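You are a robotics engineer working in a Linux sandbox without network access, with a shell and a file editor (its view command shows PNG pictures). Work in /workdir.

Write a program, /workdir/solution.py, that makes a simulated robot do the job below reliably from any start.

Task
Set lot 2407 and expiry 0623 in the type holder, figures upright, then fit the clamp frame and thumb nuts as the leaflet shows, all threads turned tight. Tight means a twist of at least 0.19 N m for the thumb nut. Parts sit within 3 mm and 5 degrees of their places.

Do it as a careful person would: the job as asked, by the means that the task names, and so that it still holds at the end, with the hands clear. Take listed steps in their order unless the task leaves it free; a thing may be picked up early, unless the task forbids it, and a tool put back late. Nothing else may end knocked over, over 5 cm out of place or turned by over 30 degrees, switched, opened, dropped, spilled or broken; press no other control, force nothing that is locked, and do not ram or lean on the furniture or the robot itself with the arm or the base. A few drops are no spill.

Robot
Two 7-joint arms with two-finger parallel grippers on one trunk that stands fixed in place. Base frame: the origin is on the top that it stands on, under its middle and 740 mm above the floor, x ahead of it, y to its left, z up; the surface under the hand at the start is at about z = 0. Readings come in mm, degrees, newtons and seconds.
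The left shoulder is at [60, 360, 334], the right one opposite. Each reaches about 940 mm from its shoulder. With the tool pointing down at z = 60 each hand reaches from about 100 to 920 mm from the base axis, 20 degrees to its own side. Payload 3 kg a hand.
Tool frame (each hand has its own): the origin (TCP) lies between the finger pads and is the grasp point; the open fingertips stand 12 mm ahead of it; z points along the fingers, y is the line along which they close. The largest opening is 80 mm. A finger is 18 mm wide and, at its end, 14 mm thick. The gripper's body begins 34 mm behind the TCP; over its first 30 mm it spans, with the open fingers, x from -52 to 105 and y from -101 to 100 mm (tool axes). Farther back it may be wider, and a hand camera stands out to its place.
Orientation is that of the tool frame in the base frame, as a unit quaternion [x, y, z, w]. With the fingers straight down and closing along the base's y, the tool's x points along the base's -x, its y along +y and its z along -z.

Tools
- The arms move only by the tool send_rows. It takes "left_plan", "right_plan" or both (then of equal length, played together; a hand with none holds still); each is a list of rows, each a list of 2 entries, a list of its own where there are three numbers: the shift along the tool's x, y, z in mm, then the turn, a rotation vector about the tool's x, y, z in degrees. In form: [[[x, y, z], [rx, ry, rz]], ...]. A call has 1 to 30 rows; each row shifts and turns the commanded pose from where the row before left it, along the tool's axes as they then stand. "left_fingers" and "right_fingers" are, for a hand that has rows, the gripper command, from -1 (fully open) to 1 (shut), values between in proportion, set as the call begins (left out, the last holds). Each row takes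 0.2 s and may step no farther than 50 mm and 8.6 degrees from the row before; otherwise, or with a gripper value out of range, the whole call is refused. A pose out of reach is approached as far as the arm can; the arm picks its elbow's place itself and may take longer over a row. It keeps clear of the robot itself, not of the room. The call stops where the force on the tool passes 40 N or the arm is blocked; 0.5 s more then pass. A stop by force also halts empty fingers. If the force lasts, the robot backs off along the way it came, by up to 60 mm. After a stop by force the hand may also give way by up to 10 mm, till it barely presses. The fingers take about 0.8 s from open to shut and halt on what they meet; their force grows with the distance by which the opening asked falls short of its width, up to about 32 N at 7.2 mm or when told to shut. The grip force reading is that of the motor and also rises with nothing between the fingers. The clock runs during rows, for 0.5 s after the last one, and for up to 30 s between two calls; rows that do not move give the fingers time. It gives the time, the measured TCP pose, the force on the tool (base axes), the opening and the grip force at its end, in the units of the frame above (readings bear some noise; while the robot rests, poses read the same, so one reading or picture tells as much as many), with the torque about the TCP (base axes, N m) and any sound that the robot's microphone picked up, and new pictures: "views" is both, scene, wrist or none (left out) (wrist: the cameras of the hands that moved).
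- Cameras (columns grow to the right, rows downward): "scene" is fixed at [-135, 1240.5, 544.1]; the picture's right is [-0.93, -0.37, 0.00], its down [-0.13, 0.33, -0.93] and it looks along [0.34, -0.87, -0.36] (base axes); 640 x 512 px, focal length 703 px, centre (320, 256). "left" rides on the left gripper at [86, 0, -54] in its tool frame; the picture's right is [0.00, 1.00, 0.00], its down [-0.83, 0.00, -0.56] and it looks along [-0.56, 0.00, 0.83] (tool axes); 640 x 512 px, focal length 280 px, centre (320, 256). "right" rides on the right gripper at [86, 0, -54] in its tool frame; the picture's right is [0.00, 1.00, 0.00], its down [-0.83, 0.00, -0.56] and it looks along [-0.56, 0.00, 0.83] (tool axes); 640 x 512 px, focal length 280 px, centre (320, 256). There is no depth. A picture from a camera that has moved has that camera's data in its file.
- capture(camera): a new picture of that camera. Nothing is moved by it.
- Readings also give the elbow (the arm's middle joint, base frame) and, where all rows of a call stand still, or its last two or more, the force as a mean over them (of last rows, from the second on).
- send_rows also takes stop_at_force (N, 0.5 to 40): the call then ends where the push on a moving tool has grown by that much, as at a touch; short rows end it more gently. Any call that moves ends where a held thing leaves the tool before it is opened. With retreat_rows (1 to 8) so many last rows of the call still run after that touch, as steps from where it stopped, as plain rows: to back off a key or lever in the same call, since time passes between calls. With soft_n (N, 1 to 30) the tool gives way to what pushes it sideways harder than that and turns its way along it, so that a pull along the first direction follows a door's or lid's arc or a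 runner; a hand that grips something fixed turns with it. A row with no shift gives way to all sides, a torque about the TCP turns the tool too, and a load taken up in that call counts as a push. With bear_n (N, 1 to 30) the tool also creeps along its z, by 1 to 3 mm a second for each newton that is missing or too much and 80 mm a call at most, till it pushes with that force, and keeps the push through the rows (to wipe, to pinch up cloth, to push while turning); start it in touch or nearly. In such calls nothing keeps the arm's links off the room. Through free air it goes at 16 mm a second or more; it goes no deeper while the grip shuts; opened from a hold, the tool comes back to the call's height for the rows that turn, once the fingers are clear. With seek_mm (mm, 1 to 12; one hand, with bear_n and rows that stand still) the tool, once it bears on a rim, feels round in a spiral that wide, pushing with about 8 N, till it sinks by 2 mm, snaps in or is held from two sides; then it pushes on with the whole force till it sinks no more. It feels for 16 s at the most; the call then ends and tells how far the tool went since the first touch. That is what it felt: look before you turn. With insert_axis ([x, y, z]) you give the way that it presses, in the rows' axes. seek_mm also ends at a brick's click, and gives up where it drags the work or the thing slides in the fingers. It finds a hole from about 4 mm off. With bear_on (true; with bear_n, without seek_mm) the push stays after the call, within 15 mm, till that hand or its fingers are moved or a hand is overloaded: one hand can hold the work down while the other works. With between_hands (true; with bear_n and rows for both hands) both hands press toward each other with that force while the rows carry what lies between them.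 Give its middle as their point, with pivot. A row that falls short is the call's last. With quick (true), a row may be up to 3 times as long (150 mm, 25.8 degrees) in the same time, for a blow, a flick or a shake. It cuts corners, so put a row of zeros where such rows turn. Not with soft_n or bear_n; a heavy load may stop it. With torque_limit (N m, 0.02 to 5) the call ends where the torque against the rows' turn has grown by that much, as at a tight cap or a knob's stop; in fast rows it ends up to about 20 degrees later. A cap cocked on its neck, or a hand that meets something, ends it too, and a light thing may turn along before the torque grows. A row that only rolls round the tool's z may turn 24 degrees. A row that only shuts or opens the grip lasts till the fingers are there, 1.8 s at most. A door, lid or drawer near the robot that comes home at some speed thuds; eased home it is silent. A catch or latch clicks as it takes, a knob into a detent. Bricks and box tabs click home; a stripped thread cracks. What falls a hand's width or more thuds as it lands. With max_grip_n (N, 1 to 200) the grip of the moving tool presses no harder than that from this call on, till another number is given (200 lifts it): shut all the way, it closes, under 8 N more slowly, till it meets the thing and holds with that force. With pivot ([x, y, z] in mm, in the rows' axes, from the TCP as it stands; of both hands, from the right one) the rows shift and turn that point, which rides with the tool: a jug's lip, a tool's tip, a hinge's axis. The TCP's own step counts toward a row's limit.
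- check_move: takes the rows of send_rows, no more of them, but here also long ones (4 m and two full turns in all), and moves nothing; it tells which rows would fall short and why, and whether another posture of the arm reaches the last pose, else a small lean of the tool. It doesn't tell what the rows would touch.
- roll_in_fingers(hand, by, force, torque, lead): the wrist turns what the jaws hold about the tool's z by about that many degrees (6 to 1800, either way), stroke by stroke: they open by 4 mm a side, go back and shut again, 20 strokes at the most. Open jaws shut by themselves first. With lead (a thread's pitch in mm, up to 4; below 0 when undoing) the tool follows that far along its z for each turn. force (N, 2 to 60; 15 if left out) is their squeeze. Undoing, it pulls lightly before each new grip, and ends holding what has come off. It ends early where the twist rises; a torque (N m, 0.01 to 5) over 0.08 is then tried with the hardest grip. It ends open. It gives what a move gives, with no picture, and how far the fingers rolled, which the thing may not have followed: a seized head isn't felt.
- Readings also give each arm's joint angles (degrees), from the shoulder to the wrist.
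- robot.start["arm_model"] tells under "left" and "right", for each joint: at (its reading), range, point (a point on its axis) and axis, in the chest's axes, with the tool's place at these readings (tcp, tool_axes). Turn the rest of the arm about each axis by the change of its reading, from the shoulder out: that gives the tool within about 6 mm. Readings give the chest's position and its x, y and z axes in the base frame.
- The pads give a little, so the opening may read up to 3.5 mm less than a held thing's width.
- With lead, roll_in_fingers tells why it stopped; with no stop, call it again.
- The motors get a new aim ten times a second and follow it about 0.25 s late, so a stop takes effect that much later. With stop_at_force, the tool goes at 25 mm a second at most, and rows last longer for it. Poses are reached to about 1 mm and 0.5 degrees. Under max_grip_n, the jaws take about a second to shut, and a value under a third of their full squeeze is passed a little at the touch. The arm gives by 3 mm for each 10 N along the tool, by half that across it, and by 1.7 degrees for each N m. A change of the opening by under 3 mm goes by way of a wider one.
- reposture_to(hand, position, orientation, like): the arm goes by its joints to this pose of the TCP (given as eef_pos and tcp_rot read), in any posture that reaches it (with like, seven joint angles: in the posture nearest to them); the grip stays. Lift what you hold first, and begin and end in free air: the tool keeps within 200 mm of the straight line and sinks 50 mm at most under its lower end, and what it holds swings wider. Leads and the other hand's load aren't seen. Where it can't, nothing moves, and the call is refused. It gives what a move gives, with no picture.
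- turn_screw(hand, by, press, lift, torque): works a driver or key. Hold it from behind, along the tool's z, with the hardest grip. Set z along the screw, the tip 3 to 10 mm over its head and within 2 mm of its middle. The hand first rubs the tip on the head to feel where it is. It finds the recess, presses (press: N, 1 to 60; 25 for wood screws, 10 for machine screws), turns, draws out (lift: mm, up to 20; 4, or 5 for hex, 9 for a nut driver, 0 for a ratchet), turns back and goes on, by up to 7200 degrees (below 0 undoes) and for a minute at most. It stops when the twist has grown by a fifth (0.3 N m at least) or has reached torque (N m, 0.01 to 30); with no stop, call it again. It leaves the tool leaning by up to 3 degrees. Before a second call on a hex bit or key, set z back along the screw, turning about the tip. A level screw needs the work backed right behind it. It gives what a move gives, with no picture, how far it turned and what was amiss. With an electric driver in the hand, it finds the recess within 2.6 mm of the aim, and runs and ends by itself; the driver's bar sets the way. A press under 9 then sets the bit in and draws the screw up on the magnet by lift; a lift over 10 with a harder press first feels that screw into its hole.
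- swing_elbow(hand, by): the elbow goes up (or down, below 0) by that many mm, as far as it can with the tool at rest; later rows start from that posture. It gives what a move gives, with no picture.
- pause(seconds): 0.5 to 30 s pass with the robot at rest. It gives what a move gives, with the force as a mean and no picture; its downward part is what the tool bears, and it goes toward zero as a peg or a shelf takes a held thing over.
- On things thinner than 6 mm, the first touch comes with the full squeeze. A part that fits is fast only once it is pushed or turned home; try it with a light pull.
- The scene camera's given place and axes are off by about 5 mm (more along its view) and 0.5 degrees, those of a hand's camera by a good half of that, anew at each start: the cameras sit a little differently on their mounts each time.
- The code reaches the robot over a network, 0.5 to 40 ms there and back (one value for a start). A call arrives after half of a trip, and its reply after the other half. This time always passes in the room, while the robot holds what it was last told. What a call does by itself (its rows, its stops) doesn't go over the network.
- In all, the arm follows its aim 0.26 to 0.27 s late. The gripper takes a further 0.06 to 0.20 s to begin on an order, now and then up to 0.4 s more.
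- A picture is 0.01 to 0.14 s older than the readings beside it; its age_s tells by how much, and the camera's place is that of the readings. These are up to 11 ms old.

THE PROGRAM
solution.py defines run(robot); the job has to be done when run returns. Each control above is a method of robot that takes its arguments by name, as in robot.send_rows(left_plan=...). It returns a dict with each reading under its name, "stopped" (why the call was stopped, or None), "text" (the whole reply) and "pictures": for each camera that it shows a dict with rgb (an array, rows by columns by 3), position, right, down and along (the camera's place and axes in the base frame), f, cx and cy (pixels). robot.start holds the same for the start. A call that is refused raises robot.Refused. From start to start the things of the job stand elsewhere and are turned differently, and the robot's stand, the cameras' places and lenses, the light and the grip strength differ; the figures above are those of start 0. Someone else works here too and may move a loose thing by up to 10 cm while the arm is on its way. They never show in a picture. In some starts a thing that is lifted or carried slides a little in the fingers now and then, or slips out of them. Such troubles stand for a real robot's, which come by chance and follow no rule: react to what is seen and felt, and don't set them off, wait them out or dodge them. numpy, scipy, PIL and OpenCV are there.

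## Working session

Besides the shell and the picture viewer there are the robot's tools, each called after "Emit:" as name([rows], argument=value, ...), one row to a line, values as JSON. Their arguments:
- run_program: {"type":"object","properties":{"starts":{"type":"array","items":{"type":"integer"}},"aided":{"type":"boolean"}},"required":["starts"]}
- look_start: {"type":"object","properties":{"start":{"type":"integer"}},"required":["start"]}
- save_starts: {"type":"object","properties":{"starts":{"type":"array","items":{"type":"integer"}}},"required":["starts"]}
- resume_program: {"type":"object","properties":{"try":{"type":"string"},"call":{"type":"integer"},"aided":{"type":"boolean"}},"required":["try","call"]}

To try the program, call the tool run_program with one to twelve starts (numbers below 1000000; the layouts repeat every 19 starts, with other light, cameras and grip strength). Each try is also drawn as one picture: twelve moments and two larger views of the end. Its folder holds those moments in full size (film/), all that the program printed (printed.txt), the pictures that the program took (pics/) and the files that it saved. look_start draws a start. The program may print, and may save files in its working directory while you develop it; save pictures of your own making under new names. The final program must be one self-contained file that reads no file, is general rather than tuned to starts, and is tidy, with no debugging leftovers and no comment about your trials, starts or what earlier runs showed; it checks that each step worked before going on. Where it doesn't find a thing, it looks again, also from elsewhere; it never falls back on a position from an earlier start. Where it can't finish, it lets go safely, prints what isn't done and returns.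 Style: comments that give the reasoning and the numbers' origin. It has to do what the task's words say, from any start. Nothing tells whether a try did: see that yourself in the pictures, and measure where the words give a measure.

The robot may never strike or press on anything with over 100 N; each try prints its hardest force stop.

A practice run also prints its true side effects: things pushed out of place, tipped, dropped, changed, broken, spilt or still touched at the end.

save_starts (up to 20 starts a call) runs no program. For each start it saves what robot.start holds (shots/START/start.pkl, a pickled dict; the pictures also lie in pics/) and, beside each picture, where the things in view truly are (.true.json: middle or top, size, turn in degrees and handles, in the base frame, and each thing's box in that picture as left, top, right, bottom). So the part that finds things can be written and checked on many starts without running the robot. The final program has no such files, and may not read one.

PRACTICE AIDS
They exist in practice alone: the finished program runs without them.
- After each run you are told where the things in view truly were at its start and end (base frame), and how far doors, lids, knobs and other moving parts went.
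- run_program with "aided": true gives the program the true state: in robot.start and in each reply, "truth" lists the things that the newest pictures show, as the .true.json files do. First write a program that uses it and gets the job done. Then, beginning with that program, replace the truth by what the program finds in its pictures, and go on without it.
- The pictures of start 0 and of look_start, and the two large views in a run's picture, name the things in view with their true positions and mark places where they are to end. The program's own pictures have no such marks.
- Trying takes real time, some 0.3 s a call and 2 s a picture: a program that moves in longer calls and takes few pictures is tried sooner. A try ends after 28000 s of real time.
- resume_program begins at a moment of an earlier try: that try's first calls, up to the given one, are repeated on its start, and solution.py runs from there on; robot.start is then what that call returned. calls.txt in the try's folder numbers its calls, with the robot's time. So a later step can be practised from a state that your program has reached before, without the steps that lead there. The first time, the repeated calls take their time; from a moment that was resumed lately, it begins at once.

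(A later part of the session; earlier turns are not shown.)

```bash
cd /workdir && cat src/50_scene.py src/48_nuts.py
```

```text
# ---------------------------------------------------------------------------
# What is where on the table.
# ---------------------------------------------------------------------------

ON_ITS_LEVEL = leeway((3, 3, 0), (0, 0, 5))  # of a part that may only have slid
UPRIGHT_COSINE = 0.97


class Part:
    def __init__(self, kind, pose, figure=None):
        self.kind, self.pose, self.figure = kind, pose, figure
        self.placed = False  # in the holder, or a spare in its socket
        self.outings = 0  # how often it was moved only to make it easier to get at

    @property
    def middle(self):
        return self.pose(MIDDLES[self.kind])

    @property
    def upright(self):
        return self.pose.R[2, 2] > UPRIGHT_COSINE

    def boxes(self):
        return SHAPES[self.kind].at(self.pose)


def settled(kind, pose):
    """The pose, brought down or up to the level that the part is evidently resting on."""
    drops = LEVELS - pose(CORNERS[kind])[:, 2].min()
    drop = drops[abs(drops).argmin()]
    return pose.shifted(drop * Z) if abs(drop) < 2.5 else pose


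class Scene:
    def __init__(self):
        # Until they are found, room is left for the wall and the leaflet along the back, and for low things anywhere.
        self.fixed = {'table': Boxes.spanning((-200, 900, -900, 900, -50, 0)),
                      'wall': Boxes.spanning((660, 800, -900, 900, 0, 900)),
                      'bases': ARM_BASES,
                      'leaflet': Boxes(LEAFLET.c, LEAFLET.R, LEAFLET.h * (1, 3, 1)).at(Pose((425, 0, 0))),
                      'unknown': Boxes.spanning((50, 600, -600, 600, 0, 50))}
        self.holder = self.board = None
        self.parts = []  # those that are not in a hand
        self.no_nuts = []  # places where something looked like a nut from afar, but not from close by

    def room(self, without=None):
        return Boxes.join(list(self.fixed.values()) + [p.boxes() for p in self.parts if p is not without])

    def brass(self, without=None):
        return Boxes.join([NOTHING] + [p.boxes() for p in self.parts if p.kind == 'type' and p is not without])

    def solids(self, without=None):
        """What is known to be there, unlike the room that is merely left for the unknown."""
        return Boxes.join([boxes for name, boxes in self.fixed.items() if name not in ('unknown', 'corners')]
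                          + [p.boxes() for p in self.parts if p is not without])

    def loose(self, kind=None):
        return [p for p in self.parts if kind in (None, p.kind) and not p.placed]

    def prepare(self, view):
        """The leaflet pictures the same parts, so it is masked out of every view."""
        view.disregard(Boxes.join([self.fixed['leaflet'], ARM_BASES]))
        return view

    def find_leaflet(self, views):
        score, pose = match_pattern(views, 'warm', 0, LEAFLET_PATTERN, np.arange(-20, 21, 2), 0.01)
        if score > 0.6:
            self.fixed['leaflet'] = LEAFLET.at(pose)
        return score > 0.6

    def find_holder(self, views):
        # View by view: before calibration the views disagree by more than a pocket's wall.
        score, pose = max((match_holder(view, np.arange(-18, 19, 3)) for view in views), key=lambda found: found[0])
        if score > 0.7:
            self.holder = pose
        return score > 0.7

    def furnish(self):
        """The holder is screwed to the table, 455 mm from the wall. Other tools are kept in the far corners."""
        x, y = self.holder.p[:2]
        self.fixed['holder'] = HOLDER.at(self.holder)
        self.fixed['wall'] = Boxes.spanning((x + 455, 900, -900, 900, 0, 900))
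        self.fixed['corners'] = Boxes.spanning((x + 310, 900, y + 480, 900, 0, 40), (x + 270, 900, -900, y - 430, 0, 22))

    def count(self, kind):
        return sum(part.kind == kind for part in self.parts)

    def is_complete(self):
        return len(self.loose('type')) >= len(CODE) and self.count('nut') >= len(STUDS_Y) and self.count('frame')

    def find_board(self, views):
        score, pose = match_pattern(views, 'grey', 13, BOARD_PATTERN, np.arange(-20, 21, 2), 0.05)
        if score > 0.5:
            self.board, self.fixed['board'] = pose, BOARD.at(pose)

    def find_frame(self, views):
        """On its rest or flat on some level; failing a good fit there, propped up or on its edge."""
        matches = [(z, *match_pattern(views, 'blue', z + FRAME_THICKNESS, FRAME_PATTERN, np.arange(-90, 90, 4), 0.05))
                   for z in (14, 0, BLOCK_TOP)]
        guesses = [pose.shifted(z * Z) for z, score, pose in matches if score > 0.3]
        fits = [self.refine('frame', views, guess, ON_ITS_LEVEL, reaches=(6, 4, 2, 1)) for guess in guesses]
        for guess, roll in product(guesses, (0, -45, 45, 90)):
            if max(quality for quality, _ in fits) < SURE_FIT['frame']:
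                pose = guess @ Pose(MIDDLES['frame'], rot(1, roll)) @ Pose(-MIDDLES['frame'])
                quality, pose = self.refine('frame', views, pose, leeway(8, (4, 12, 4), guess.R), reaches=(12, 8, 6, 4, 2, 1))
                fits.append((quality - LEANING_DOUBT, pose))
        quality, pose = max(fits, key=lambda fit: fit[0], default=(0, None))
        log('frame fits', vec(*[m[1] for m in matches]), vec(*[f[0] for f in fits]))
        if quality > GOOD_FIT['frame']:
            self.parts.append(Part('frame', pose))
            if abs(pose.p[2] - 14) < 2:
                self.fixed.setdefault('rest', FRAME_REST.at(flat_pose(*pose.p[:2], 0, pose.yaw)))

    def refine(self, kind, views, pose, freedom, without=None, reaches=(3, 2, 1, 0.7)):
        """(quality, pose) of a part of this kind that is thought to be at this pose."""
        solids = self.solids(without).near(pose.p, 200)
        if kind == 'type':
            return refine_type(views, pose, freedom, solids, self.brass(without), reaches)
        if kind == 'nut':
            return refine_nut(views, pose, freedom, solids, reaches)
        pose, _, quality = fit_edges(views, 'blue', outline_edges(FRAME, solids, NOTHING), pose, freedom, reaches, 0.03)
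        return quality, pose

    def confirm(self, part, views):
        """Corrects a part's pose from pictures. False if they don't show it there."""
        quality, pose = self.refine(part.kind, views, part.pose, ON_ITS_LEVEL, part)
        log('confirm', part.kind, part.figure, round(quality, 2), pose.p - part.pose.p, round(wrap(pose.yaw - part.pose.yaw), 1))
        if part.kind == 'nut':  # seen along its axis it looks much the same either way up
            level = pose(NUT_MIDDLE) * (1, 1, 0) + pose(CORNERS['nut'])[:, 2].min() * Z
            rival, other = fit_nut(views, [level], self.solids(part).near(level, 90))
            quality *= rival < quality + 0.05 or other.R[:, 2] @ pose.R[:, 2] > 0.8
        if quality > GOOD_FIT[part.kind]:
            part.pose = pose
        return quality > GOOD_FIT[part.kind]

    def sits_at(self, part, goal, views):
        """Whether the pictures show a part down in its place. Sideways it is held there, but it could stand too high."""
        quality, pose = self.refine(part.kind, views, goal, leeway((0.5, 0.5, 4), (1, 1, 0.5)), part)
        rise = (part.boxes().corners() - SHAPES[part.kind].at(pose).corners())[:, 2]
        log('sits', part.kind, part.figure, round(quality, 2), pose.p - goal.p, rotvec(pose.R @ goal.R.T), abs(rise).max().round(1))
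        return quality > GOOD_FIT[part.kind] and abs(rise).max() < 2.5

    def forget_if_gone(self, parts, views):
        for part in parts:
            corners = part.boxes().corners()
            seeing = [view for view in views if view.shows(corners).mean() > 0.7
                      and not self.solids(part).blocks(view.camera.p, part.middle[None])[0]]
            if seeing and not self.confirm(part, seeing):
                self.parts.remove(part)

    def update(self, views):
        """Forgets the loose parts that are plainly gone, and adds what is new. The frame goes first: it may hide others."""
        self.forget_if_gone(self.loose('frame'), views)
        if not self.count('frame'):
            self.find_frame(views)
        self.forget_if_gone(self.loose('type') + self.loose('nut'), views)
        self.find_types(views)
        for part in self.loose('type'):
            if part.figure is None:
                self.refit(part, views)
        self.find_nuts(views)

    def find_spares(self, views):
        """The types in the board's sockets, where the board hides their feet."""
        for x, y in BOARD_SOCKETS if self.board else ():
            pose = self.board @ Pose((x, y, 8))
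            head = pose((0, 0, 22))
            seeing = [view for view in views if view.shows(head)]
            if seeing and np.mean([view.sample('brass', view.project(head)) for view in seeing]) > 0.7:
                quality, pose = self.refine('type', seeing, pose, ON_ITS_LEVEL)
                if quality > 0.6:
                    self.parts.append(Part('type', pose))
                    self.read(self.parts[-1], seeing)
                    self.parts[-1].placed = self.parts[-1].figure not in set(CODE)

    def find_types(self, views):
        """Adds a type for each patch of brass that no known one accounts for."""
        for view in reversed(views):
            dismissed = np.zeros(view.rgb.shape[:2], bool)
            while True:
                known = cv2.dilate(paint(view, self.brass()), np.ones((7, 7))) > 0
                fresh = (view.layer('brass') * view.layer('table') > 0) & ~known & ~dismissed
                depth = cv2.distanceTransform(fresh.astype(np.uint8), cv2.DIST_L2, 3)
                if depth.max() < 3.5:
                    break
                pixel = vec(*np.unravel_index(depth.argmax(), depth.shape)[::-1])
                if not self.add_type(views, view, pixel, depth.max()):
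                    labels = ndimage.label(fresh)[0]
                    dismissed |= labels == labels[int(pixel[1]), int(pixel[0])]
                rows, columns = np.ogrid[:fresh.shape[0], :fresh.shape[1]]
                dismissed |= np.hypot(columns - pixel[0], rows - pixel[1]) <= depth.max()

    def add_type(self, views, view, pixel, radius):
        seeds = np.array([view.on_level(pixel, z) for z in (13, 7, 10, *range(15, 50, 3))])
        if not 3 < radius * norm(seeds[0] - view.camera.p) / view.f < 22:
            return False
        seeds = seeds[self.solids().distance(seeds).min(1) < 14.5]
        seeing = [v for v in views if v is view or v.shows(seeds[0])]
        quality, pose = fit_type(seeing, seeds, self.solids(), self.brass())
        if quality < 0.7 and len(seeing) > 1:  # it may have been moved between the pictures
            seeing = [view]
            quality, pose = fit_type(seeing, seeds, self.solids(), self.brass())
        if quality < 0.65 or self.brass().distance(pose(TYPE_MIDDLE)).min() < 3:
            return False
        self.parts.append(Part('type', pose))
        self.settle_type(self.parts[-1], pose, seeing)
        return True

    def refit(self, part, views):
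        """Fits a type afresh: the brass of a neighbour that was not yet known may have spoilt the first fit."""
        seeing = [view for view in views if view.shows(part.middle)]
        if seeing:
            quality, pose = fit_type(seeing, part.middle + np.outer((0, -4, 4), Z), self.solids(part), self.brass(part))
            if quality > GOOD_FIT['type']:
                self.settle_type(part, pose, seeing)

    def settle_type(self, part, pose, views):
        part.pose = self.refine('type', views, settled('type', pose), ON_ITS_LEVEL, part, reaches=(1,))[1]
        self.read(part, views)

    @staticmethod
    def read(part, views):
        # True readings correlate by 0.87 or more and lead by 0.1 or more.
        figure, pose, likeness, lead = read_figure(views, part.pose)
        sure = likeness > 0.75 and lead > 0.04
        if sure:
            part.figure, part.pose = figure, pose
        return sure

    def find_nuts(self, views):
        """Those that stand upright on the table."""
        for place in upright_nut_places(views):
            seeing = self.seeing(views, place + NUT_MIDDLE)
            if seeing and self.solids().distance(place + NUT_MIDDLE).min() > 5:
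                quality, pose = fit_nut(seeing, [place], self.solids().near(place, 90))
                if quality > GOOD_FIT['nut'] and pose.R[2, 2] > UPRIGHT_COSINE:
                    self.parts.append(Part('nut', pose))

    def seeing(self, views, point):
        """The three nearest of the views in which nothing hides a point."""
        solids = self.solids()
        views = [view for view in views if view.shows(point) and not solids.blocks(view.camera.p, point[None])[0]]
        return sorted(views, key=lambda view: norm(view.camera.p - point))[:3]

    def nut_along(self, views, eye, point):
        """(quality, pose) of a nut on a line of sight, at any of the levels where something there could bear it."""
        solids, levels = self.solids(), np.append(LEVELS[LEVELS != 14], THREAD_START)
        seeds = eye + np.outer((levels + NUT_MIDDLE[2] - eye[2]) / (point - eye)[2], point - eye) - NUT_MIDDLE
        seeds = seeds[(solids.distance(seeds).min(1) < 6) & (solids.distance(seeds + NUT_MIDDLE).min(1) > 3)]
        seeing = self.seeing(views, seeds[-1] + NUT_MIDDLE) if len(seeds) else []
        return fit_nut(seeing, seeds, solids.near(seeds[-1], 90)) if seeing else (0, None)

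    def stray_nuts(self, views):
        """The middles of things that could be a nut lying anyhow, the likeliest first."""
        known = self.solids().above(1)
        busy = sorted((found for view in views for found in busy_places(view, known, self.brass())), key=lambda found: -found[0])
        lines = [(seat.p + 200 * Z, seat.p) for seat in map(self.nut_seat, STUDS_Y)]
        for _, view, place in busy:
            if len(lines) < 24 and all(norm(place - point) > 12 for _, point in lines):
                lines.append((view.camera.p, place))
        places = []
        for quality, pose in sorted((self.nut_along(views, *line) for line in lines), key=lambda fit: -fit[0]):
            if quality > 0.3 and self.is_unclaimed(pose(NUT_MIDDLE), places + self.no_nuts):
                places.append(pose(NUT_MIDDLE))
                log('   suspect', round(quality, 2), places[-1].round(), round(angle_between(pose.R[:, 2], Z)))
        return places

    def is_unclaimed(self, point, places=()):
        return all(norm(point - other) > 16 for other in [*places, *(part.middle for part in self.parts if part.kind != 'frame')])

    def add_stray_nut(self, views, place):
        """Judges one of the stray_nuts by pictures from close by."""
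        quality, pose = self.nut_along(views, views[0].camera.p, place) if views else (0, None)
        log('   close look', round(quality, 2), pose and (pose(NUT_MIDDLE).round(), round(angle_between(pose.R[:, 2], Z))))
        if quality < GOOD_FIT['nut'] or not self.is_unclaimed(pose(NUT_MIDDLE)):
            return self.no_nuts.append(place)
        self.no_nuts.clear()
        nut = Part('nut', pose)
        self.parts.append(nut)
        for seat in map(self.nut_seat, STUDS_Y):  # it may have fallen squarely on its stud
            if nut.upright and norm((pose.p - seat.p) * (1, 1, 0.2)) < 2.5 and not self.loose('frame') and self.count('frame'):
                nut.pose, nut.placed = seat, True

    def crowding(self, part, spots):
        """How hard a part would be to get at in these places: for things round it, or the robot's own body."""
        low = self.room(part).above(1).distance(spots * (1, 1, 0) + 5 * Z).min(1)
        leaflet = self.fixed['leaflet'].distance(spots + 60 * Z).min(1)
        return (np.maximum(65 - low, 0) / 12 + np.maximum(150 - leaflet, 0) / 30
                + np.maximum(spots[:, 0] - 400, 0) / 60 + np.maximum(260 - spots[:, 0], 0) / 60)

    def free_spots(self, part, towards):
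        """(extra cost, place) of clear places in the middle of the table, best first: roomy, and on a part's way."""
        spots = np.array(list(product(range(190, 481, 15), range(-420, 421, 15), (0.0,))))
        cost = self.crowding(part, spots) + (norm(spots - part.middle, axis=1) + norm(spots - towards, axis=1)) / 200
        cost[self.room(part).above(1).distance(spots + 5 * Z).min(1) < 32] = np.inf
        cost[self.fixed['leaflet'].distance(spots + 60 * Z).min(1) < 112] = np.inf
        cost[abs(spots[:, 1] - self.holder.p[1]) > 450] = np.inf  # the table ends some 650 mm from the holder
        least, best = cost.min(), []
        while len(best) < 10 and np.isfinite(cost.min()):
            best.append((cost.min() - least, spots[cost.argmin()]))
            cost[norm(spots - best[-1][1], axis=1) < 50] = np.inf
        return best

    def on_block(self, part):
        x, y, z = self.holder.inverse()(part.middle)
        return abs(x) < BLOCK_HALF[0] + 5 and abs(y) < BLOCK_HALF[1] + 5 and z > POCKET_FLOOR + 5

    def pocket(self, slot):
        return self.holder @ Pose((0, POCKETS_Y[slot], POCKET_FLOOR))

    def nut_seat(self, y):
        return self.holder @ Pose((0, y, BLOCK_TOP + FRAME_THICKNESS))

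    def nut_on(self, y):
        return next((part for part in self.parts if part.kind == 'nut' and part.placed
                     and norm(part.pose.p - self.nut_seat(y).p) < 10), None)




# ---------------------------------------------------------------------------
# Finding thumb nuts. They are as grey as the table, so it is done by the direction of edges.
# ---------------------------------------------------------------------------

def nut_rests(*tilts):
    return [resting('nut', rot(2, yaw) @ rot(0, tilt)) for tilt in tilts
            for yaw in np.linspace(0, 360, max(round(24 * np.sin(np.radians(tilt))), 1), endpoint=False)]


# Upright, tipped on to the edges of collar and knurl, on the knurl alone, upside down; or propped up.
NUT_RESTS, NUT_LEANS = nut_rests(0, 50, 90, 180), nut_rests(25, 70, 112, 135, 157)


def ring(z, radius, count, lengthwise=False):
    """Rows of (point, direction of the edge there) round a nut's axis."""
    radial = rot(2, np.linspace(0, 360, count, endpoint=False))[..., 0]
    return np.stack([z * Z + radius * radial, 0 * radial + Z if lengthwise else np.cross(Z, radial)], 1)


NUT_RINGS = np.concatenate([ring(0, 3.4, 18), ring(0, 7, 24), ring(8, 13, 40), ring(17, 13, 20), ring(18, 12, 40), ring(18, 3.2, 18)])
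NUT_RIBS = np.concatenate([ring(z, radius, 24, True) for z, radius in ((11, 13), (14.5, 13), (2.3, 7), (4.7, 7))])  # and gleams
NUT_FACE = np.concatenate([ring(18, 6.3, 14), ring(18, 9.3, 20)])  # where it is quite plain


def in_sight(solids, view, pose, lines):
    """Rows of (point, direction, direction across as seen) for those of a nut's lines that nothing hides."""
    points, along = lines.transpose(1, 0, 2)
    sight = unit(pose.inverse()(view.camera.p) - points)
    way = points[:, None] + vec(1, 2, 4, 7, 11, 16)[:, None] * sight[:, None]
    keep = (norm(way[..., :2], axis=-1) > np.interp(way[..., 2], *NUT_PROFILE, 0, 0) - 0.35).all(1)
    keep &= ~solids.blocks(view.camera.p, pose(way[:, 2]))
    return np.stack([points, along, np.cross(along, sight)], 1)[keep]


def nut_edges(solids, view, pose):
    """For fit_edges: the rings, and the lines where collar and knurl curve out of sight."""
    eye = pose.inverse()(view.camera.p)
    sides = [(z * Z + radius * rot(2, heading(eye) + s * np.degrees(np.arccos(radius / norm(eye[:2]))))[:, 0], Z)
             for radius, heights in ((7, (1.5, 3.5, 5.5)), (13, (9.5, 11.5, 13.5, 15.5))) if norm(eye[:2]) > 50
             for z in heights for s in (-1, 1)]
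    return in_sight(solids, view, pose, np.concatenate([NUT_RINGS, np.reshape(sides, (-1, 2, 3))]))


def grain_parts(grain):
    """The grain as three numbers: two for its direction, and how plain the picture is."""
    return np.stack([grain.real, grain.imag, 0.4 - abs(grain)], -1)


def nut_marks(solids, view, pose):
    """Pixels on a nut, and the grain_parts to be expected at each. What is foreshortened counts less."""
    lines = np.concatenate([nut_edges(solids, view, pose), in_sight(solids, view, pose, NUT_RIBS)])
    pixels, face = view.project(pose(lines[:, 0])), view.project(pose(in_sight(solids, view, pose, NUT_FACE)[:, 0]))
    along = unit(view.project(pose(lines[:, 0] + 0.1 * lines[:, 1])) - pixels)
    grain = -(along @ (1, 1j)) ** 2 * norm(lines[:, 2], axis=1)
    plain = abs(unit(view.camera.p - pose.p) @ pose.R[:, 2]) * np.tile(Z, (len(face), 1))
    return np.r_[pixels, face], np.r_[grain_parts(grain) * (1, 1, 0), plain]


def search_nut(views, seed, poses):
    def template(view, pose, corner, size):
        pixels, expected = nut_marks(NOTHING, view, pose)
        columns, rows = np.clip(pixels - corner, 0, size[0] - 1).round().astype(int).T
        pattern = np.zeros(size + (3,))
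        np.add.at(pattern, (rows, columns), expected * size[0])
        return cv2.GaussianBlur(pattern, (0, 0), 0.7)

    return search_poses(views, seed[None], poses, lambda view: grain_parts(view.layer('grain')) * view.layer('table')[..., None], template)


def refine_nut(views, pose, freedom, solids, reaches=(1.5, 1, 0.7)):
    """(quality, pose) after a fit of the edges. A true fit scores 0.4 to 0.7, lettering and screws up to 0.35."""
    pose = fit_edges(views, 'grey', partial(nut_edges, solids), pose, freedom, reaches, -0.015)[0]
    agreement = total = 0
    for view in views:
        pixels, expected = nut_marks(solids, view, pose)
        free = view.sample('free', pixels) > 0
        agreement += (grain_parts(view.sample('grain', pixels)) * expected)[free].sum()
        # Half by its own marks and half by a usual 140, so that a pose gains nothing by claiming little.
        total += (norm(expected[free], axis=1).sum() + 140 * free.sum() / max(len(free), 1)) / 2
    return agreement / max(total, 80), pose


def fit_nut(views, seeds, solids):
    """(quality, pose) of a nut that rests near one of the seeds, however it lies."""
    fits = [refine_nut(views, guess, leeway((2, 2, 0), (0, 0, 8)), solids)
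            for seed in seeds for guess in unlike(search_nut(views, seed, NUT_RESTS), 5)]
    for seed in seeds if max(quality for quality, _ in fits) > 0.25 else ():
        if is_propped(seed, solids):
            leaning = (refine_nut(views, guess, leeway(2, 10), solids) for guess in unlike(search_nut(views, seed, NUT_LEANS), 5))
            fits += [(quality - LEANING_DOUBT, pose) for quality, pose in leaning]
    return max(fits, key=lambda fit: fit[0])


FINE_MAP = cv2.resize(MAP, None, fx=MAP_STEP, fy=MAP_STEP)


def roundness(field, order, radius):
    """How well a field of directions (complex; doubled angles for order 2) follows circles of a radius."""
    x, y = np.mgrid[-16:17, -16:17]
    weight = np.exp(-(np.hypot(x, y) - radius) ** 2 / 0.8)
    kernel = weight / weight.sum() * np.exp(1j * order * np.arctan2(y, x))
    return sum(cv2.filter2D(part(field).astype(np.float32), -1, part(kernel)) for part in (np.real, np.imag))


def upright_nut_places(views):
    """Places on the table, best first, over which the views show a dark hole in a plain round face."""
    total, count = np.zeros((2,) + FINE_MAP.shape[:2], np.float32)
    for view in views:
        grey, seen = level_map([view], 'grey', NUT_PROFILE[0][-1], FINE_MAP)
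        dx, dy = np.gradient(np.log(grey + 0.1))
        slope = (dx + 1j * dy) * cv2.erode(seen.astype(np.uint8), np.ones((3, 3)))
        strength = abs(slope) / (abs(slope) + 0.01)
        direction = slope / (abs(slope) + 1e-9)
        hole, rim = roundness(strength * direction, 1, 3.2), roundness(strength * direction ** 2, 2, 12.3)
        busy = roundness(abs(slope) / (abs(slope) + 0.05), 0, 8)
        whole = cv2.erode(seen.astype(np.uint8), np.ones((17, 17)))
        total += whole * (np.sqrt(np.maximum(hole, 0) * np.maximum(rim, 0)) - busy)
        count += whole
    score = total / (count + 0.2)
    peaks = (score > 0.3) & (score == cv2.dilate(score, np.ones((25, 25))))
    return at_height(FINE_MAP[peaks], 0)[np.argsort(-score[peaks])]


def busy_places(view, known, brass):
    """(score, view, place) where edges of many directions crowd together; they count less on known things."""
    pixels = view.project(at_height(MAP, NUT_MIDDLE[2]))
    seen = view.sample('table', pixels) * (1 - ndimage.map_coordinates(paint(view, brass.grown(2)), np.moveaxis(pixels, -1, 0)[::-1], order=0))
    grain = view.sample('grain', pixels) * seen
    score = ndimage.gaussian_filter(abs(grain) ** 2, 3.5) - abs(ndimage.gaussian_filter(grain, 3.5))
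    peaks = (score > 0.15) & (score == ndimage.maximum_filter(score, 11)) & (seen > 0)
    places = at_height(MAP[peaks], NUT_MIDDLE[2])
    return [(s * (0.6 if hidden else 1), view, place)
            for s, hidden, place in zip(score[peaks], known.grown(3).blocks(view.camera.p, places), places)]
```

```bash
cd /workdir && cat src/00_head.py src/10_geometry.py src/20_arms.py src/30_view.py src/35_parts.py
```

```text
"""Set lot 2407 and expiry 0623 in the type holder, fit the clamp frame and tighten the thumb nuts."""

from functools import lru_cache, partial
from itertools import product

import cv2
import numpy as np
from numpy.linalg import norm
from scipy import ndimage
from scipy.linalg import block_diag
from scipy.spatial.distance import cdist
from scipy.spatial.transform import Rotation

CODE = '2407' + '0623'

# ---------------------------------------------------------------------------
# Geometry. Millimetres and degrees, in the base frame unless said otherwise.
# ---------------------------------------------------------------------------

X, Y, Z = np.eye(3)


def vec(*values):
    return np.array(values, float)


def rot(axis, degrees):
    """Rotation matrices about a coordinate axis (0, 1, 2); takes arrays of angles."""
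    a = np.radians(np.asarray(degrees, float))
    i, j, k = axis, (axis + 1) % 3, (axis + 2) % 3
    R = np.zeros(a.shape + (3, 3))
    R[..., i, i] = 1
    R[..., j, j] = R[..., k, k] = np.cos(a)
    R[..., k, j] = np.sin(a)
    R[..., j, k] = -np.sin(a)
    return R


def turn(rotvec):
    return Rotation.from_rotvec(rotvec, degrees=True).as_matrix()


def rotvec(R):
    return Rotation.from_matrix(R).as_rotvec(degrees=True)


def apply(R, v):
    return (R @ np.asarray(v, float)[..., None])[..., 0]


def flip(R):
    return np.swapaxes(R, -1, -2)


def wrap(degrees):
    return (degrees + 180) % 360 - 180


def unit(v):
    return v / np.maximum(norm(v, axis=-1, keepdims=True), 1e-9)


def heading(v):
    return np.degrees(np.arctan2(v[1], v[0]))


def angle_between(a, b):
    return np.degrees(np.arccos(np.clip(unit(a) @ unit(b), -1, 1)))


def down(yaw, lean=0):
    """Tool pointing down. Yaw 0 closes along the base's y; a positive lean lifts the camera."""
    return rot(2, yaw) @ np.diag([-1.0, 1.0, -1.0]) @ rot(1, lean)


class Pose:
    """A place and an orientation; a @ b chains them, a(points) carries points."""

    def __init__(self, p, R=None):
        self.p = np.array(p, float)
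        self.R = np.eye(3) if R is None else np.array(R, float)

    def __matmul__(self, other):
        return Pose(self(other.p), self.R @ other.R)

    def __call__(self, points):
        return np.asarray(points, float) @ self.R.T + self.p

    def inverse(self):
        return Pose(-self.R.T @ self.p, self.R.T)

    def shifted(self, by):
        return Pose(self.p + by, self.R)

    def nudged(self, step):
        """Shifted by step[:3] and turned about its own origin by step[3:], in base axes."""
        return Pose(self.p + step[:3], turn(step[3:]) @ self.R)

    def is_near(self, other, distance, degrees):
        return norm(self.p - other.p) < distance and norm(rotvec(other.R.T @ self.R)) < degrees

    @property
    def yaw(self):
        return heading(self.R[:, 0])


def flat_pose(x, y, z, yaw):
    return Pose((x, y, z), rot(2, yaw))


class Boxes:
    """A set of oriented boxes: centres c, axes R and half sizes h."""

    def __init__(self, c, R, h):
        self.c, self.R, self.h = c, R, h

    @staticmethod
    def spanning(*spans):
        """From rows of (x0, x1, y0, y1, z0, z1)."""
        s = np.array(spans, float).reshape(-1, 3, 2)
        return Boxes(s.mean(2), np.tile(np.eye(3), (len(s), 1, 1)), abs(s[..., 1] - s[..., 0]) / 2)

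    @staticmethod
    def join(sets):
        return Boxes(*(np.concatenate([getattr(b, k) for b in sets]) for k in 'cRh'))

    def at(self, pose):
        return Boxes(pose(self.c), pose.R @ self.R, self.h)

    def corners(self):
        signs = np.array(list(product((-1, 1), repeat=3)))
        return (self.c[:, None] + (signs * self.h[:, None]) @ flip(self.R)).reshape(-1, 3)

    def distance(self, points):
        """Signed distance of points (..., 3) to each box: (..., boxes)."""
        d = abs(np.einsum('...bi,bij->...bj', points[..., None, :] - self.c, self.R)) - self.h
        return norm(np.maximum(d, 0), axis=-1) + np.minimum(d.max(-1), 0)

    def gap(self, p, R, other, reach=40.0):
        """Least gap, up to reach, between `other` and these boxes carried to each of n poses.

        The widest of the 15 separating axes of two boxes never overstates their distance.
        """
        c = p[:, None] + self.c @ flip(R)
        n, a, b = np.nonzero(other.distance(c) - norm(self.h, axis=1)[:, None] < reach)
        A, B = flip(R[n] @ self.R[a]), flip(other.R[b])
        axes = np.concatenate([A, B, np.cross(A[:, :, None], B[:, None]).reshape(-1, 9, 3)], 1)
        length = norm(axes, axis=-1)
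        apart = (abs(apply(axes, c[n, a] - other.c[b])) - apply(abs(axes @ flip(A)), self.h[a])
                 - apply(abs(axes @ flip(B)), other.h[b]))
        apart = np.where(length > 1e-3, apart / np.maximum(length, 1e-3), -np.inf)
        least = np.full(len(p), reach)
        np.minimum.at(least, n, apart.max(1, initial=-np.inf))
        return least

    def only(self, keep):
        return Boxes(self.c[keep], self.R[keep], self.h[keep])

    def near(self, point, reach):
        return self.only(self.distance(point) < reach)

    def above(self, z):
        return self.only(self.c[:, 2] + (abs(self.R[:, 2]) * self.h).sum(1) > z)

    def grown(self, by):
        return Boxes(self.c, self.R, self.h + by)

    def depth(self, start, directions):
        """How many times its direction each ray from one point goes before it meets a box."""
        o = np.einsum('bi,bij->bj', start - self.c, self.R)
        d = np.einsum('ni,bij->nbj', directions, self.R)
        d = np.where(abs(d) < 1e-9, 1e-9, d)
        t0, t1 = (-self.h - o) / d, (self.h - o) / d
        enter, leave = np.minimum(t0, t1).max(-1), np.maximum(t0, t1).min(-1)
        return np.where((enter < leave) & (leave > 0), enter, np.inf).min(1, initial=np.inf)

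    def blocks(self, start, ends):
        """Whether the sight lines from one point to each of `ends` pass through any box."""
        return self.depth(start, ends - start) < 1


# ---------------------------------------------------------------------------
# The arms: kinematics and what they take up.
# ---------------------------------------------------------------------------

HANDS = ('left', 'right')
SIDE = {'left': 1.0, 'right': -1.0}

# Link lengths and joint ranges are those of robot.start["arm_model"]. They are written for the
# right arm; in its joint readings the left arm is the mirror image.
SHOULDER = vec(60, -360, 334)
UPPER_ARM, FOREARM, WRIST_TO_TCP = vec(82.5, 0, 316), vec(-82.5, 0, 384), vec(-88, 0, 207)
JOINT_LOW = vec(-164, -99, -164, 6, -164, -33, -209)
JOINT_HIGH = vec(164, 99, 164, 174, 164, 179, 119)
# Leaning back with the hand 600 mm up, an idle arm leaves the whole table to the other one.
PARKED = vec(20, -42, 0, 118, 0, 84, 20)
RAISED = vec(30, -27, 0, 147, 0, 60, 30)  # pointing down from 330 mm over the table

FINGERTIP = 12.0  # the fingertips stand this far ahead of the TCP
FINGER_HALF_WIDTH = 9.0
OPEN = 80.0

# The camera mast between the arms, as balls (centre, radius). These and the balls round the links
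# are sized by where check_move halts, which is 30 mm short of the robot's own body.
MAST = [((-10, 0, 30), 32), ((-20, 0, 70), 28)] + [((-62, 0, z), 24) for z in range(110, 1100, 40)]
SELF_GAP, SELF_GAP_SURE, SELF_GAP_EASY = 26.0, 36.0, 55.0  # between the first two, it may halt


def mirror(hand):
    return np.diag([1.0, -SIDE[hand], 1.0])


def hand_boxes(opening):
    """The gripper in its tool frame: the data sheet's spans, split up where the hand is hollow."""
    spans = [(-32, 32, -101, 101, -100, -34),  # palm
             (-52, -32, -101, 101, -70, -41),  # its back
             (72, 88, -18, 18, -80, -46),  # camera, in two steps as it sits aslant
             (72, 105, -18, 18, -80, -55),
             (32, 80, -12, 12, -100, -58),  # camera stalk
             (-46, 46, -46, 46, -150, -100)]  # flange
    for s in (-1, 1):
        inner = s * opening / 2
        spans += [(-9, 9, inner, inner + 14 * s, -2, FINGERTIP),
                  (-10, 10, inner, inner + 20 * s, -16, -2),
                  (-11, 11, inner, inner + 27 * s, -34, -16)]
    return Boxes.spanning(*spans)


# Balls round the links: (link, centre in that link's frame, radius), from the base to the gripper.
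LINK_BALLS = ([(0, (0, 0, -284), 79), (0, (-80, 0, -290), 85)]
              + [(0, (0, 0, z), 69) for z in (-234, -190, -140, -90)]
              + [(1, (0, y, 0), 68) for y in (-65, 0, 65)]
              + [(2, c, 64) for c in ((0, 0, 110), (0, 0, 190), (30, 0, 270))]
              + [(3, (0, y, 0), 62) for y in (-55, 55)]
              + [(3, (-82.5, 0, z), 62) for z in (90, 160)]
              + [(4, (0, 0, -140), 68), (4, (0, 0, -70), 72), (4, (0, 0, 0), 72)]
              + [(4, (0, 70, -80), 42), (4, (0, 82, 0), 44)]  # the wrist is held from one side
              + [(5, (-88, 0, -10), 46), (5, (-88, 0, 50), 55)]
              + [(6, (-9, 0, -60), 44), (6, (0, -75, -61), 31), (6, (0, 75, -61), 31),
                 (6, (90, 0, -62), 21), (6, (0, 0, -20), 26)])
BALL_LINKS, BALL_CENTRES, BALL_RADII = (np.array(column) for column in zip(*LINK_BALLS))


def forward(hand, q):
    """TCP places, tool orientations and link ball centres for joint readings (..., 7)."""
    R1 = rot(2, q[..., 0])
    R2 = R1 @ rot(1, q[..., 1]) @ rot(2, q[..., 2])
    elbow = SHOULDER + apply(R2, UPPER_ARM)
    R3 = R2 @ rot(1, q[..., 3])
    wrist = elbow + apply(R3, FOREARM)
    R4 = R3 @ rot(2, q[..., 4])
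    R5 = R4 @ rot(1, q[..., 5])
    tcp, R6 = wrist + apply(R5, WRIST_TO_TCP), R5 @ rot(2, q[..., 6])
    links = [(SHOULDER, np.broadcast_to(np.eye(3), R1.shape)), (SHOULDER, R1), (SHOULDER, R2),
             (elbow, R3), (wrist, R4), (wrist, R5), (tcp, R6)]
    M = mirror(hand)  # the links themselves are alike on both arms, so they are mirrored twice
    balls = np.stack([links[k][0] + apply(links[k][1], M @ c) for k, c, _ in LINK_BALLS], -2)
    return tcp @ M, M @ R6 @ M, balls @ M


def postures(hand, pose):
    """The joint readings that reach a tool pose, in closed form for every 2 degrees of joint 7."""
    M = mirror(hand)
    j7 = np.arange(JOINT_LOW[6] + 2, JOINT_HIGH[6] - 1, 2)
    R5 = M @ pose.R @ M @ rot(2, -j7)
    reach = M @ pose.p - apply(R5, WRIST_TO_TCP) - SHOULDER
    # The distance from shoulder to wrist fixes the elbow's bend.
    cosine = ((reach ** 2).sum(1) - UPPER_ARM @ UPPER_ARM - FOREARM @ FOREARM) / (2 * norm(UPPER_ARM) * norm(FOREARM))
    j4 = np.degrees(np.arccos(np.clip(cosine, -1, 1))) + angle_between(UPPER_ARM, FOREARM)
    # The same line, seen from the forearm and from the wrist, fixes joints 5 and 6.
    seen3, seen5 = apply(rot(1, -j4), UPPER_ARM) + FOREARM, apply(flip(R5), reach)
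    ratio = seen3[:, 2] / np.hypot(seen5[:, 0], seen5[:, 2])
    found = []
    for branch in (-1, 1):
        j6 = wrap(np.degrees(branch * np.arccos(np.clip(ratio, -1, 1)) - np.arctan2(seen5[:, 0], seen5[:, 2])))
        j5 = wrap(heading(seen3.T) - heading(apply(rot(1, j6), seen5).T))
        R2 = R5 @ rot(1, -j6) @ rot(2, -j5) @ rot(1, -j4)
        for s in (-1, 1):
            j1, j3 = heading(s * R2[:, :2, 2].T), heading((-s * R2[:, 2, 0], s * R2[:, 2, 1]))
            j2 = s * np.degrees(np.arccos(np.clip(R2[:, 2, 2], -1, 1)))
            found.append(np.stack([j1, j2, j3, j4, j5, j6, j7], 1)[(abs(cosine) < 1) & (abs(ratio) < 1)])
    q = np.concatenate(found)
    return q[((q > JOINT_LOW + 2) & (q < JOINT_HIGH - 2)).all(1)]


def strain(q):
    """How awkward postures are: near a joint's end, nearly stretched, or swung far round."""
    room = np.minimum(q - JOINT_LOW, JOINT_HIGH - q) / vec(25, 25, 25, 10, 25, 20, 20)
    return (3 * (np.maximum(1 - room, 0) ** 2).sum(-1) + (np.maximum(55 - q[..., 3], 0) / 15) ** 2
            + 0.5 * ((q[..., [0, 2, 4]] / 100) ** 2).sum(-1))


def self_gap(hand, q, other_q):
    """Least gap of an arm, in n postures, to its own lower links, the mast and the other arm."""
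    balls = forward(hand, q)[2]
    fixed = np.vstack([forward(other_hand(hand), other_q)[2], [c for c, _ in MAST]])
    fixed_radii = np.concatenate([BALL_RADII, [r for _, r in MAST]])
    moving, wrist, lower = BALL_LINKS >= 2, BALL_LINKS >= 4, BALL_LINKS <= 2
    to_others = (cdist(balls[:, moving].reshape(-1, 3), fixed) - fixed_radii).min(1).reshape(len(q), -1) - BALL_RADII[moving]
    to_itself = norm(balls[:, wrist, None] - balls[:, None, lower], axis=-1) - BALL_RADII[wrist, None] - BALL_RADII[lower]
    return np.minimum(to_others.min(1), to_itself.min((1, 2)))


def foot_gap(pose):
    """Least gap of a gripper to the arms' fixed feet; a quick first test of a tool pose."""
    gripper, foot = BALL_LINKS == 6, BALL_LINKS == 0
    balls = pose(BALL_CENTRES[gripper])
    balls[:, 1] = -abs(balls[:, 1])
    return (norm(balls[:, None] - SHOULDER - BALL_CENTRES[foot], axis=-1) - BALL_RADII[gripper, None] - BALL_RADII[foot]).min()


def link_gap(hand, q, room):
    """Least gap, up to 50 mm, of an arm's moving links without the gripper to the things in the room."""
    arm = (BALL_LINKS >= 2) & (BALL_LINKS <= 5)
    balls = forward(hand, q)[2][:, arm]
    near = room.above((balls[..., 2] - BALL_RADII[arm]).min() - 50)
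    return (near.distance(balls) - BALL_RADII[arm, None]).min((1, 2), initial=50)


def other_hand(hand):
    return 'left' if hand == 'right' else 'right'


# ---------------------------------------------------------------------------
# Pictures from the hand cameras.
# ---------------------------------------------------------------------------

# The data sheet's camera mount; its axes are the picture's right, down and viewing direction.
NOMINAL_MOUNT = Pose((86, 0, -54), rot(1, -34.2) @ rot(2, 90))

BRASS_WARMTH = 0.125  # (red - blue) / (red + blue): grey is 0, paper 0.06, brass 0.22 to 0.3
BRASS_REDNESS = 0.43  # (red - green) / (red - blue): brass is 0.24 to 0.39, wood over 0.47
FAINT_SLOPE = 0.015  # relative change of brightness for each pixel; the cameras' noise makes 0.003


class View:
    """One picture. Its camera rides on the tool pose by `mounts`, so a later calibration counts."""

    def __init__(self, picture, hand, tool, opening, mounts):
        self.rgb, self.f = picture['rgb'], picture['f']
        self.centre = vec(picture['cx'], picture['cy']) - 0.5  # to pixel indices
        self.hand, self.tool, self.opening, self.mounts = hand, tool, opening, mounts
        self.layers = {}

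    @property
    def camera(self):
        return self.tool @ self.mounts[self.hand]

    def project(self, points, camera=None):
        camera = camera or self.camera
        local = (np.asarray(points, float) - camera.p) @ camera.R
        return self.centre + self.f * local[..., :2] / np.maximum(local[..., 2:], 1.0)

    def rays(self, pixels):
        xy = (np.asarray(pixels, float) - self.centre) / self.f
        return unit(np.concatenate([xy, np.ones_like(xy[..., :1])], -1)) @ self.camera.R.T

    def on_level(self, pixels, z):
        """Where the sight lines of pixels meet the level z."""
        d, eye = self.rays(pixels), self.camera.p
        return eye + d * (z - eye[2]) / np.minimum(d[..., 2:], -1e-3)

    def layer(self, name):
        """'free' (not hidden by the gripper), 'table' (worth searching), 'grey', 'grain', or how strong a colour is."""
        if not self.layers:
            free = np.zeros(self.rgb.shape[:2], np.uint8)
            free[4:-32, 4:-4] = 1  # the palm shows along the lower edge
            fingers = hand_boxes(self.opening).at(self.tool).corners().reshape(-1, 8, 3)[-6:]
            hidden = np.zeros_like(free)
            for corners in fingers:
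                cv2.fillConvexPoly(hidden, cv2.convexHull(self.project(corners).astype(np.int32)), 1)
            free[cv2.dilate(hidden, np.ones((5, 5))) > 0] = 0
            # Most of any picture is grey table or steel, which gives the colour cast and exposure.
            rgb = cv2.GaussianBlur(self.rgb.astype(np.float32), (0, 0), 0.7) + 1
            some = rgb[::4, ::4][free[::4, ::4] > 0]
            rgb /= np.median(some / some.mean(1, keepdims=True), 0) * np.median(some.mean(1))
            r, g, b = np.moveaxis(rgb, -1, 0)
            warmth = (r - b) / (r + b + 0.15)
            brass = (warmth > BRASS_WARMTH) & (r - g < BRASS_REDNESS * (r - b))
            # Closing and filling make the black figure count with the brass round it.
            brass = cv2.morphologyEx(brass.astype(np.uint8), cv2.MORPH_CLOSE, np.ones((3, 3)))
            # Squared as a complex number, a slope keeps its direction but not which side is the brighter.
            slope_down, slope_right = np.gradient(np.log(rgb.mean(2) + 0.1))
            square = (slope_right + 1j * slope_down) ** 2
            self.layers = {'free': free, 'table': free.copy(), 'grey': rgb.mean(2), 'warm': warmth, 'yellow': r - b,
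                           'blue': b - r, 'brass': ndimage.binary_fill_holes(brass).astype(np.float32),
                           'grain': square / (abs(square) + FAINT_SLOPE ** 2)}
        return self.layers[name]

    def sample(self, name, pixels):
        """A layer's values at pixel positions (..., 2); zero off the picture."""
        layer = self.layer(name)
        values = ndimage.map_coordinates(layer, pixels.reshape(-1, 2).T[::-1], order=int(layer.dtype != np.uint8))
        return values.reshape(pixels.shape[:-1])

    def shows(self, points):
        return self.sample('free', self.project(points)) > 0

    def disregard(self, boxes):
        """Marks the pixels that show these boxes, or the room beyond the table, as not worth searching."""
        table = self.layer('table')
        rows, columns = (np.arange(1.5, n, 4) for n in table.shape)
        ends = self.on_level(np.stack(np.meshgrid(columns, rows), -1).reshape(-1, 2), 0)
        hidden = boxes.blocks(self.camera.p, ends) | (abs(ends[:, 0] - 340) > 360) | (abs(ends[:, 1]) > 700)
        table[np.kron(hidden.reshape(len(rows), -1), np.ones((4, 4), bool))] = 0


# ---------------------------------------------------------------------------
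# The things of the job, each in its own frame. Sizes are measured on calibrated pictures.
# ---------------------------------------------------------------------------

# Holder: origin on the table under the middle of its block, x the way that upright figures
# point, LOT at +y. The labelled base plate reaches out towards the reader.
PLATE_TOP, POCKET_FLOOR, BLOCK_TOP, STUD_TOP = 8.0, 20.0, 32.0, 48.0
BLOCK_HALF, POCKET_HALF = vec(18, 133), vec(11.45, 7.45)
POCKETS_Y = vec(72.5, 53.5, 34.5, 15.5, -15.5, -34.5, -53.5, -72.5)  # in reading order
STUDS_Y = vec(118, -118)

# Type: origin under the middle of its foot, with the axes that the holder has once it is set.
# From below: the foot's chamfer, the foot, the head. The black figure stands 2 mm proud of that.
TYPE = Boxes.spanning((-10.3, 10.3, -6.3, 6.3, 0, 1.8), (-10.9, 10.9, -6.9, 6.9, 1.8, 12), (-7.9, 7.9, -6.9, 6.9, 12, 26))
TYPE_FACE = Boxes.spanning((-7.9, 7.9, -6.9, 6.9, 25.9, 28))
TYPE_MIDDLE, FIGURE_Z = vec(0, 0, 13), 27.3

# Thumb nut: origin under its collar. The knurl is 26 mm across, with a flat top of 24 mm.
NUT = Boxes.spanning((-7, 7, -7, 7, 0, 7), (-12, 12, -12, 12, 7, 18))
NUT_PROFILE = (0, 7, 7.1, 8, 17, 18), (7, 7, 12, 13, 13, 12)  # heights and radii
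NUT_MIDDLE = vec(0, 0, 12)
PITCH = 1.0  # M6

# Clamp frame: origin under its middle. Two rails and three bars leave a window for each group of heads.
FRAME_THICKNESS = 8.0
FRAME = Boxes.spanning(*((x0, x1, y0, y1, 0, FRAME_THICKNESS) for x0, x1, y0, y1 in (
    (-17.9, -8.9, -132.9, 132.9), (8.9, 17.9, -132.9, 132.9),
    (-8.9, 8.9, -132.9, -80.6), (-8.9, 8.9, -7.4, 7.4), (-8.9, 8.9, 80.6, 132.9))))

NOTHING = Boxes.spanning((0, 1, 0, 1, -101, -100))
SHAPES = {'type': TYPE, 'nut': NUT, 'frame': FRAME}
CORNERS = {'type': TYPE.corners(), 'frame': FRAME.corners(),  # the points that a part can rest on
           'nut': np.concatenate([r * rot(2, range(0, 360, 15))[:, 0] + z * Z for r, z in ((7, 0), (13, 7.2), (13, 18))])}
MIDDLES = {'type': TYPE_MIDDLE, 'nut': NUT_MIDDLE, 'frame': vec(0, 0, FRAME_THICKNESS / 2)}

HOLDER = Boxes.spanning((-46, 31, -151, 151, 0, PLATE_TOP), (-18, 18, -133, 133, 0, BLOCK_TOP),
                        *((-3, 3, y - 3, y + 3, 0, STUD_TOP) for y in STUDS_Y),
                        *((x - 6, x + 6, y - 6, y + 6, 0, 12) for x in (-36, 22) for y in (-142, 142)))  # screws
FULL_HOLDER = Boxes.spanning((-18, 18, -133, 133, 0, 40), (-8, 8, -80, 80, 0, 48), *((-13, 13, y - 13, y + 13, 0, 58) for y in STUDS_Y))
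BOARD = Boxes.spanning((-49, 49, -99, 99, 0, 13))
BOARD_SOCKETS = list(product((-25, 25), range(-80, 81, 32)))
FRAME_REST = Boxes.spanning((-28, 28, -70, 70, 0, 5), (-28, 28, -70, -57, 0, 14), (-28, 28, 57, 70, 0, 14))
# The leaflet's origin is the middle of its lower edge; it is 420 by 297 mm and leans back by 27 degrees.
LEAFLET = Boxes.spanning((-2, 150, -213, 213, -70, 300)).at(Pose((0, 0, 0), rot(1, 27)))
# An arm's foot is round at the front (four boxes make an octagon) and wider behind.
ARM_BASES = Boxes.join([Boxes.spanning((-74, 74, -31, 31, 0, 45)).at(flat_pose(60, y, 0, yaw))
                        for y in (-360, 360) for yaw in (0, 45, 90, 135)]
                       + [Boxes.spanning((-100, 77, y - 98, y + 98, 0, 45)) for y in (-360, 360)])
# Heights at which a part can rest: table, plate or board socket, board, frame rest, pocket, block, frame.
LEVELS = vec(0, PLATE_TOP, 13, 14, POCKET_FLOOR, BLOCK_TOP, BLOCK_TOP + FRAME_THICKNESS)
THREAD_START = STUD_TOP - 1.5  # the stud's tip goes this far into a nut before the thread takes


def resting(kind, R):
    """The pose of a part that is turned by R and lies on z = 0 with its middle over the origin."""
    return Pose(vec(*-(R @ MIDDLES[kind])[:2], -(CORNERS[kind] @ R[2]).min()), R)
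```

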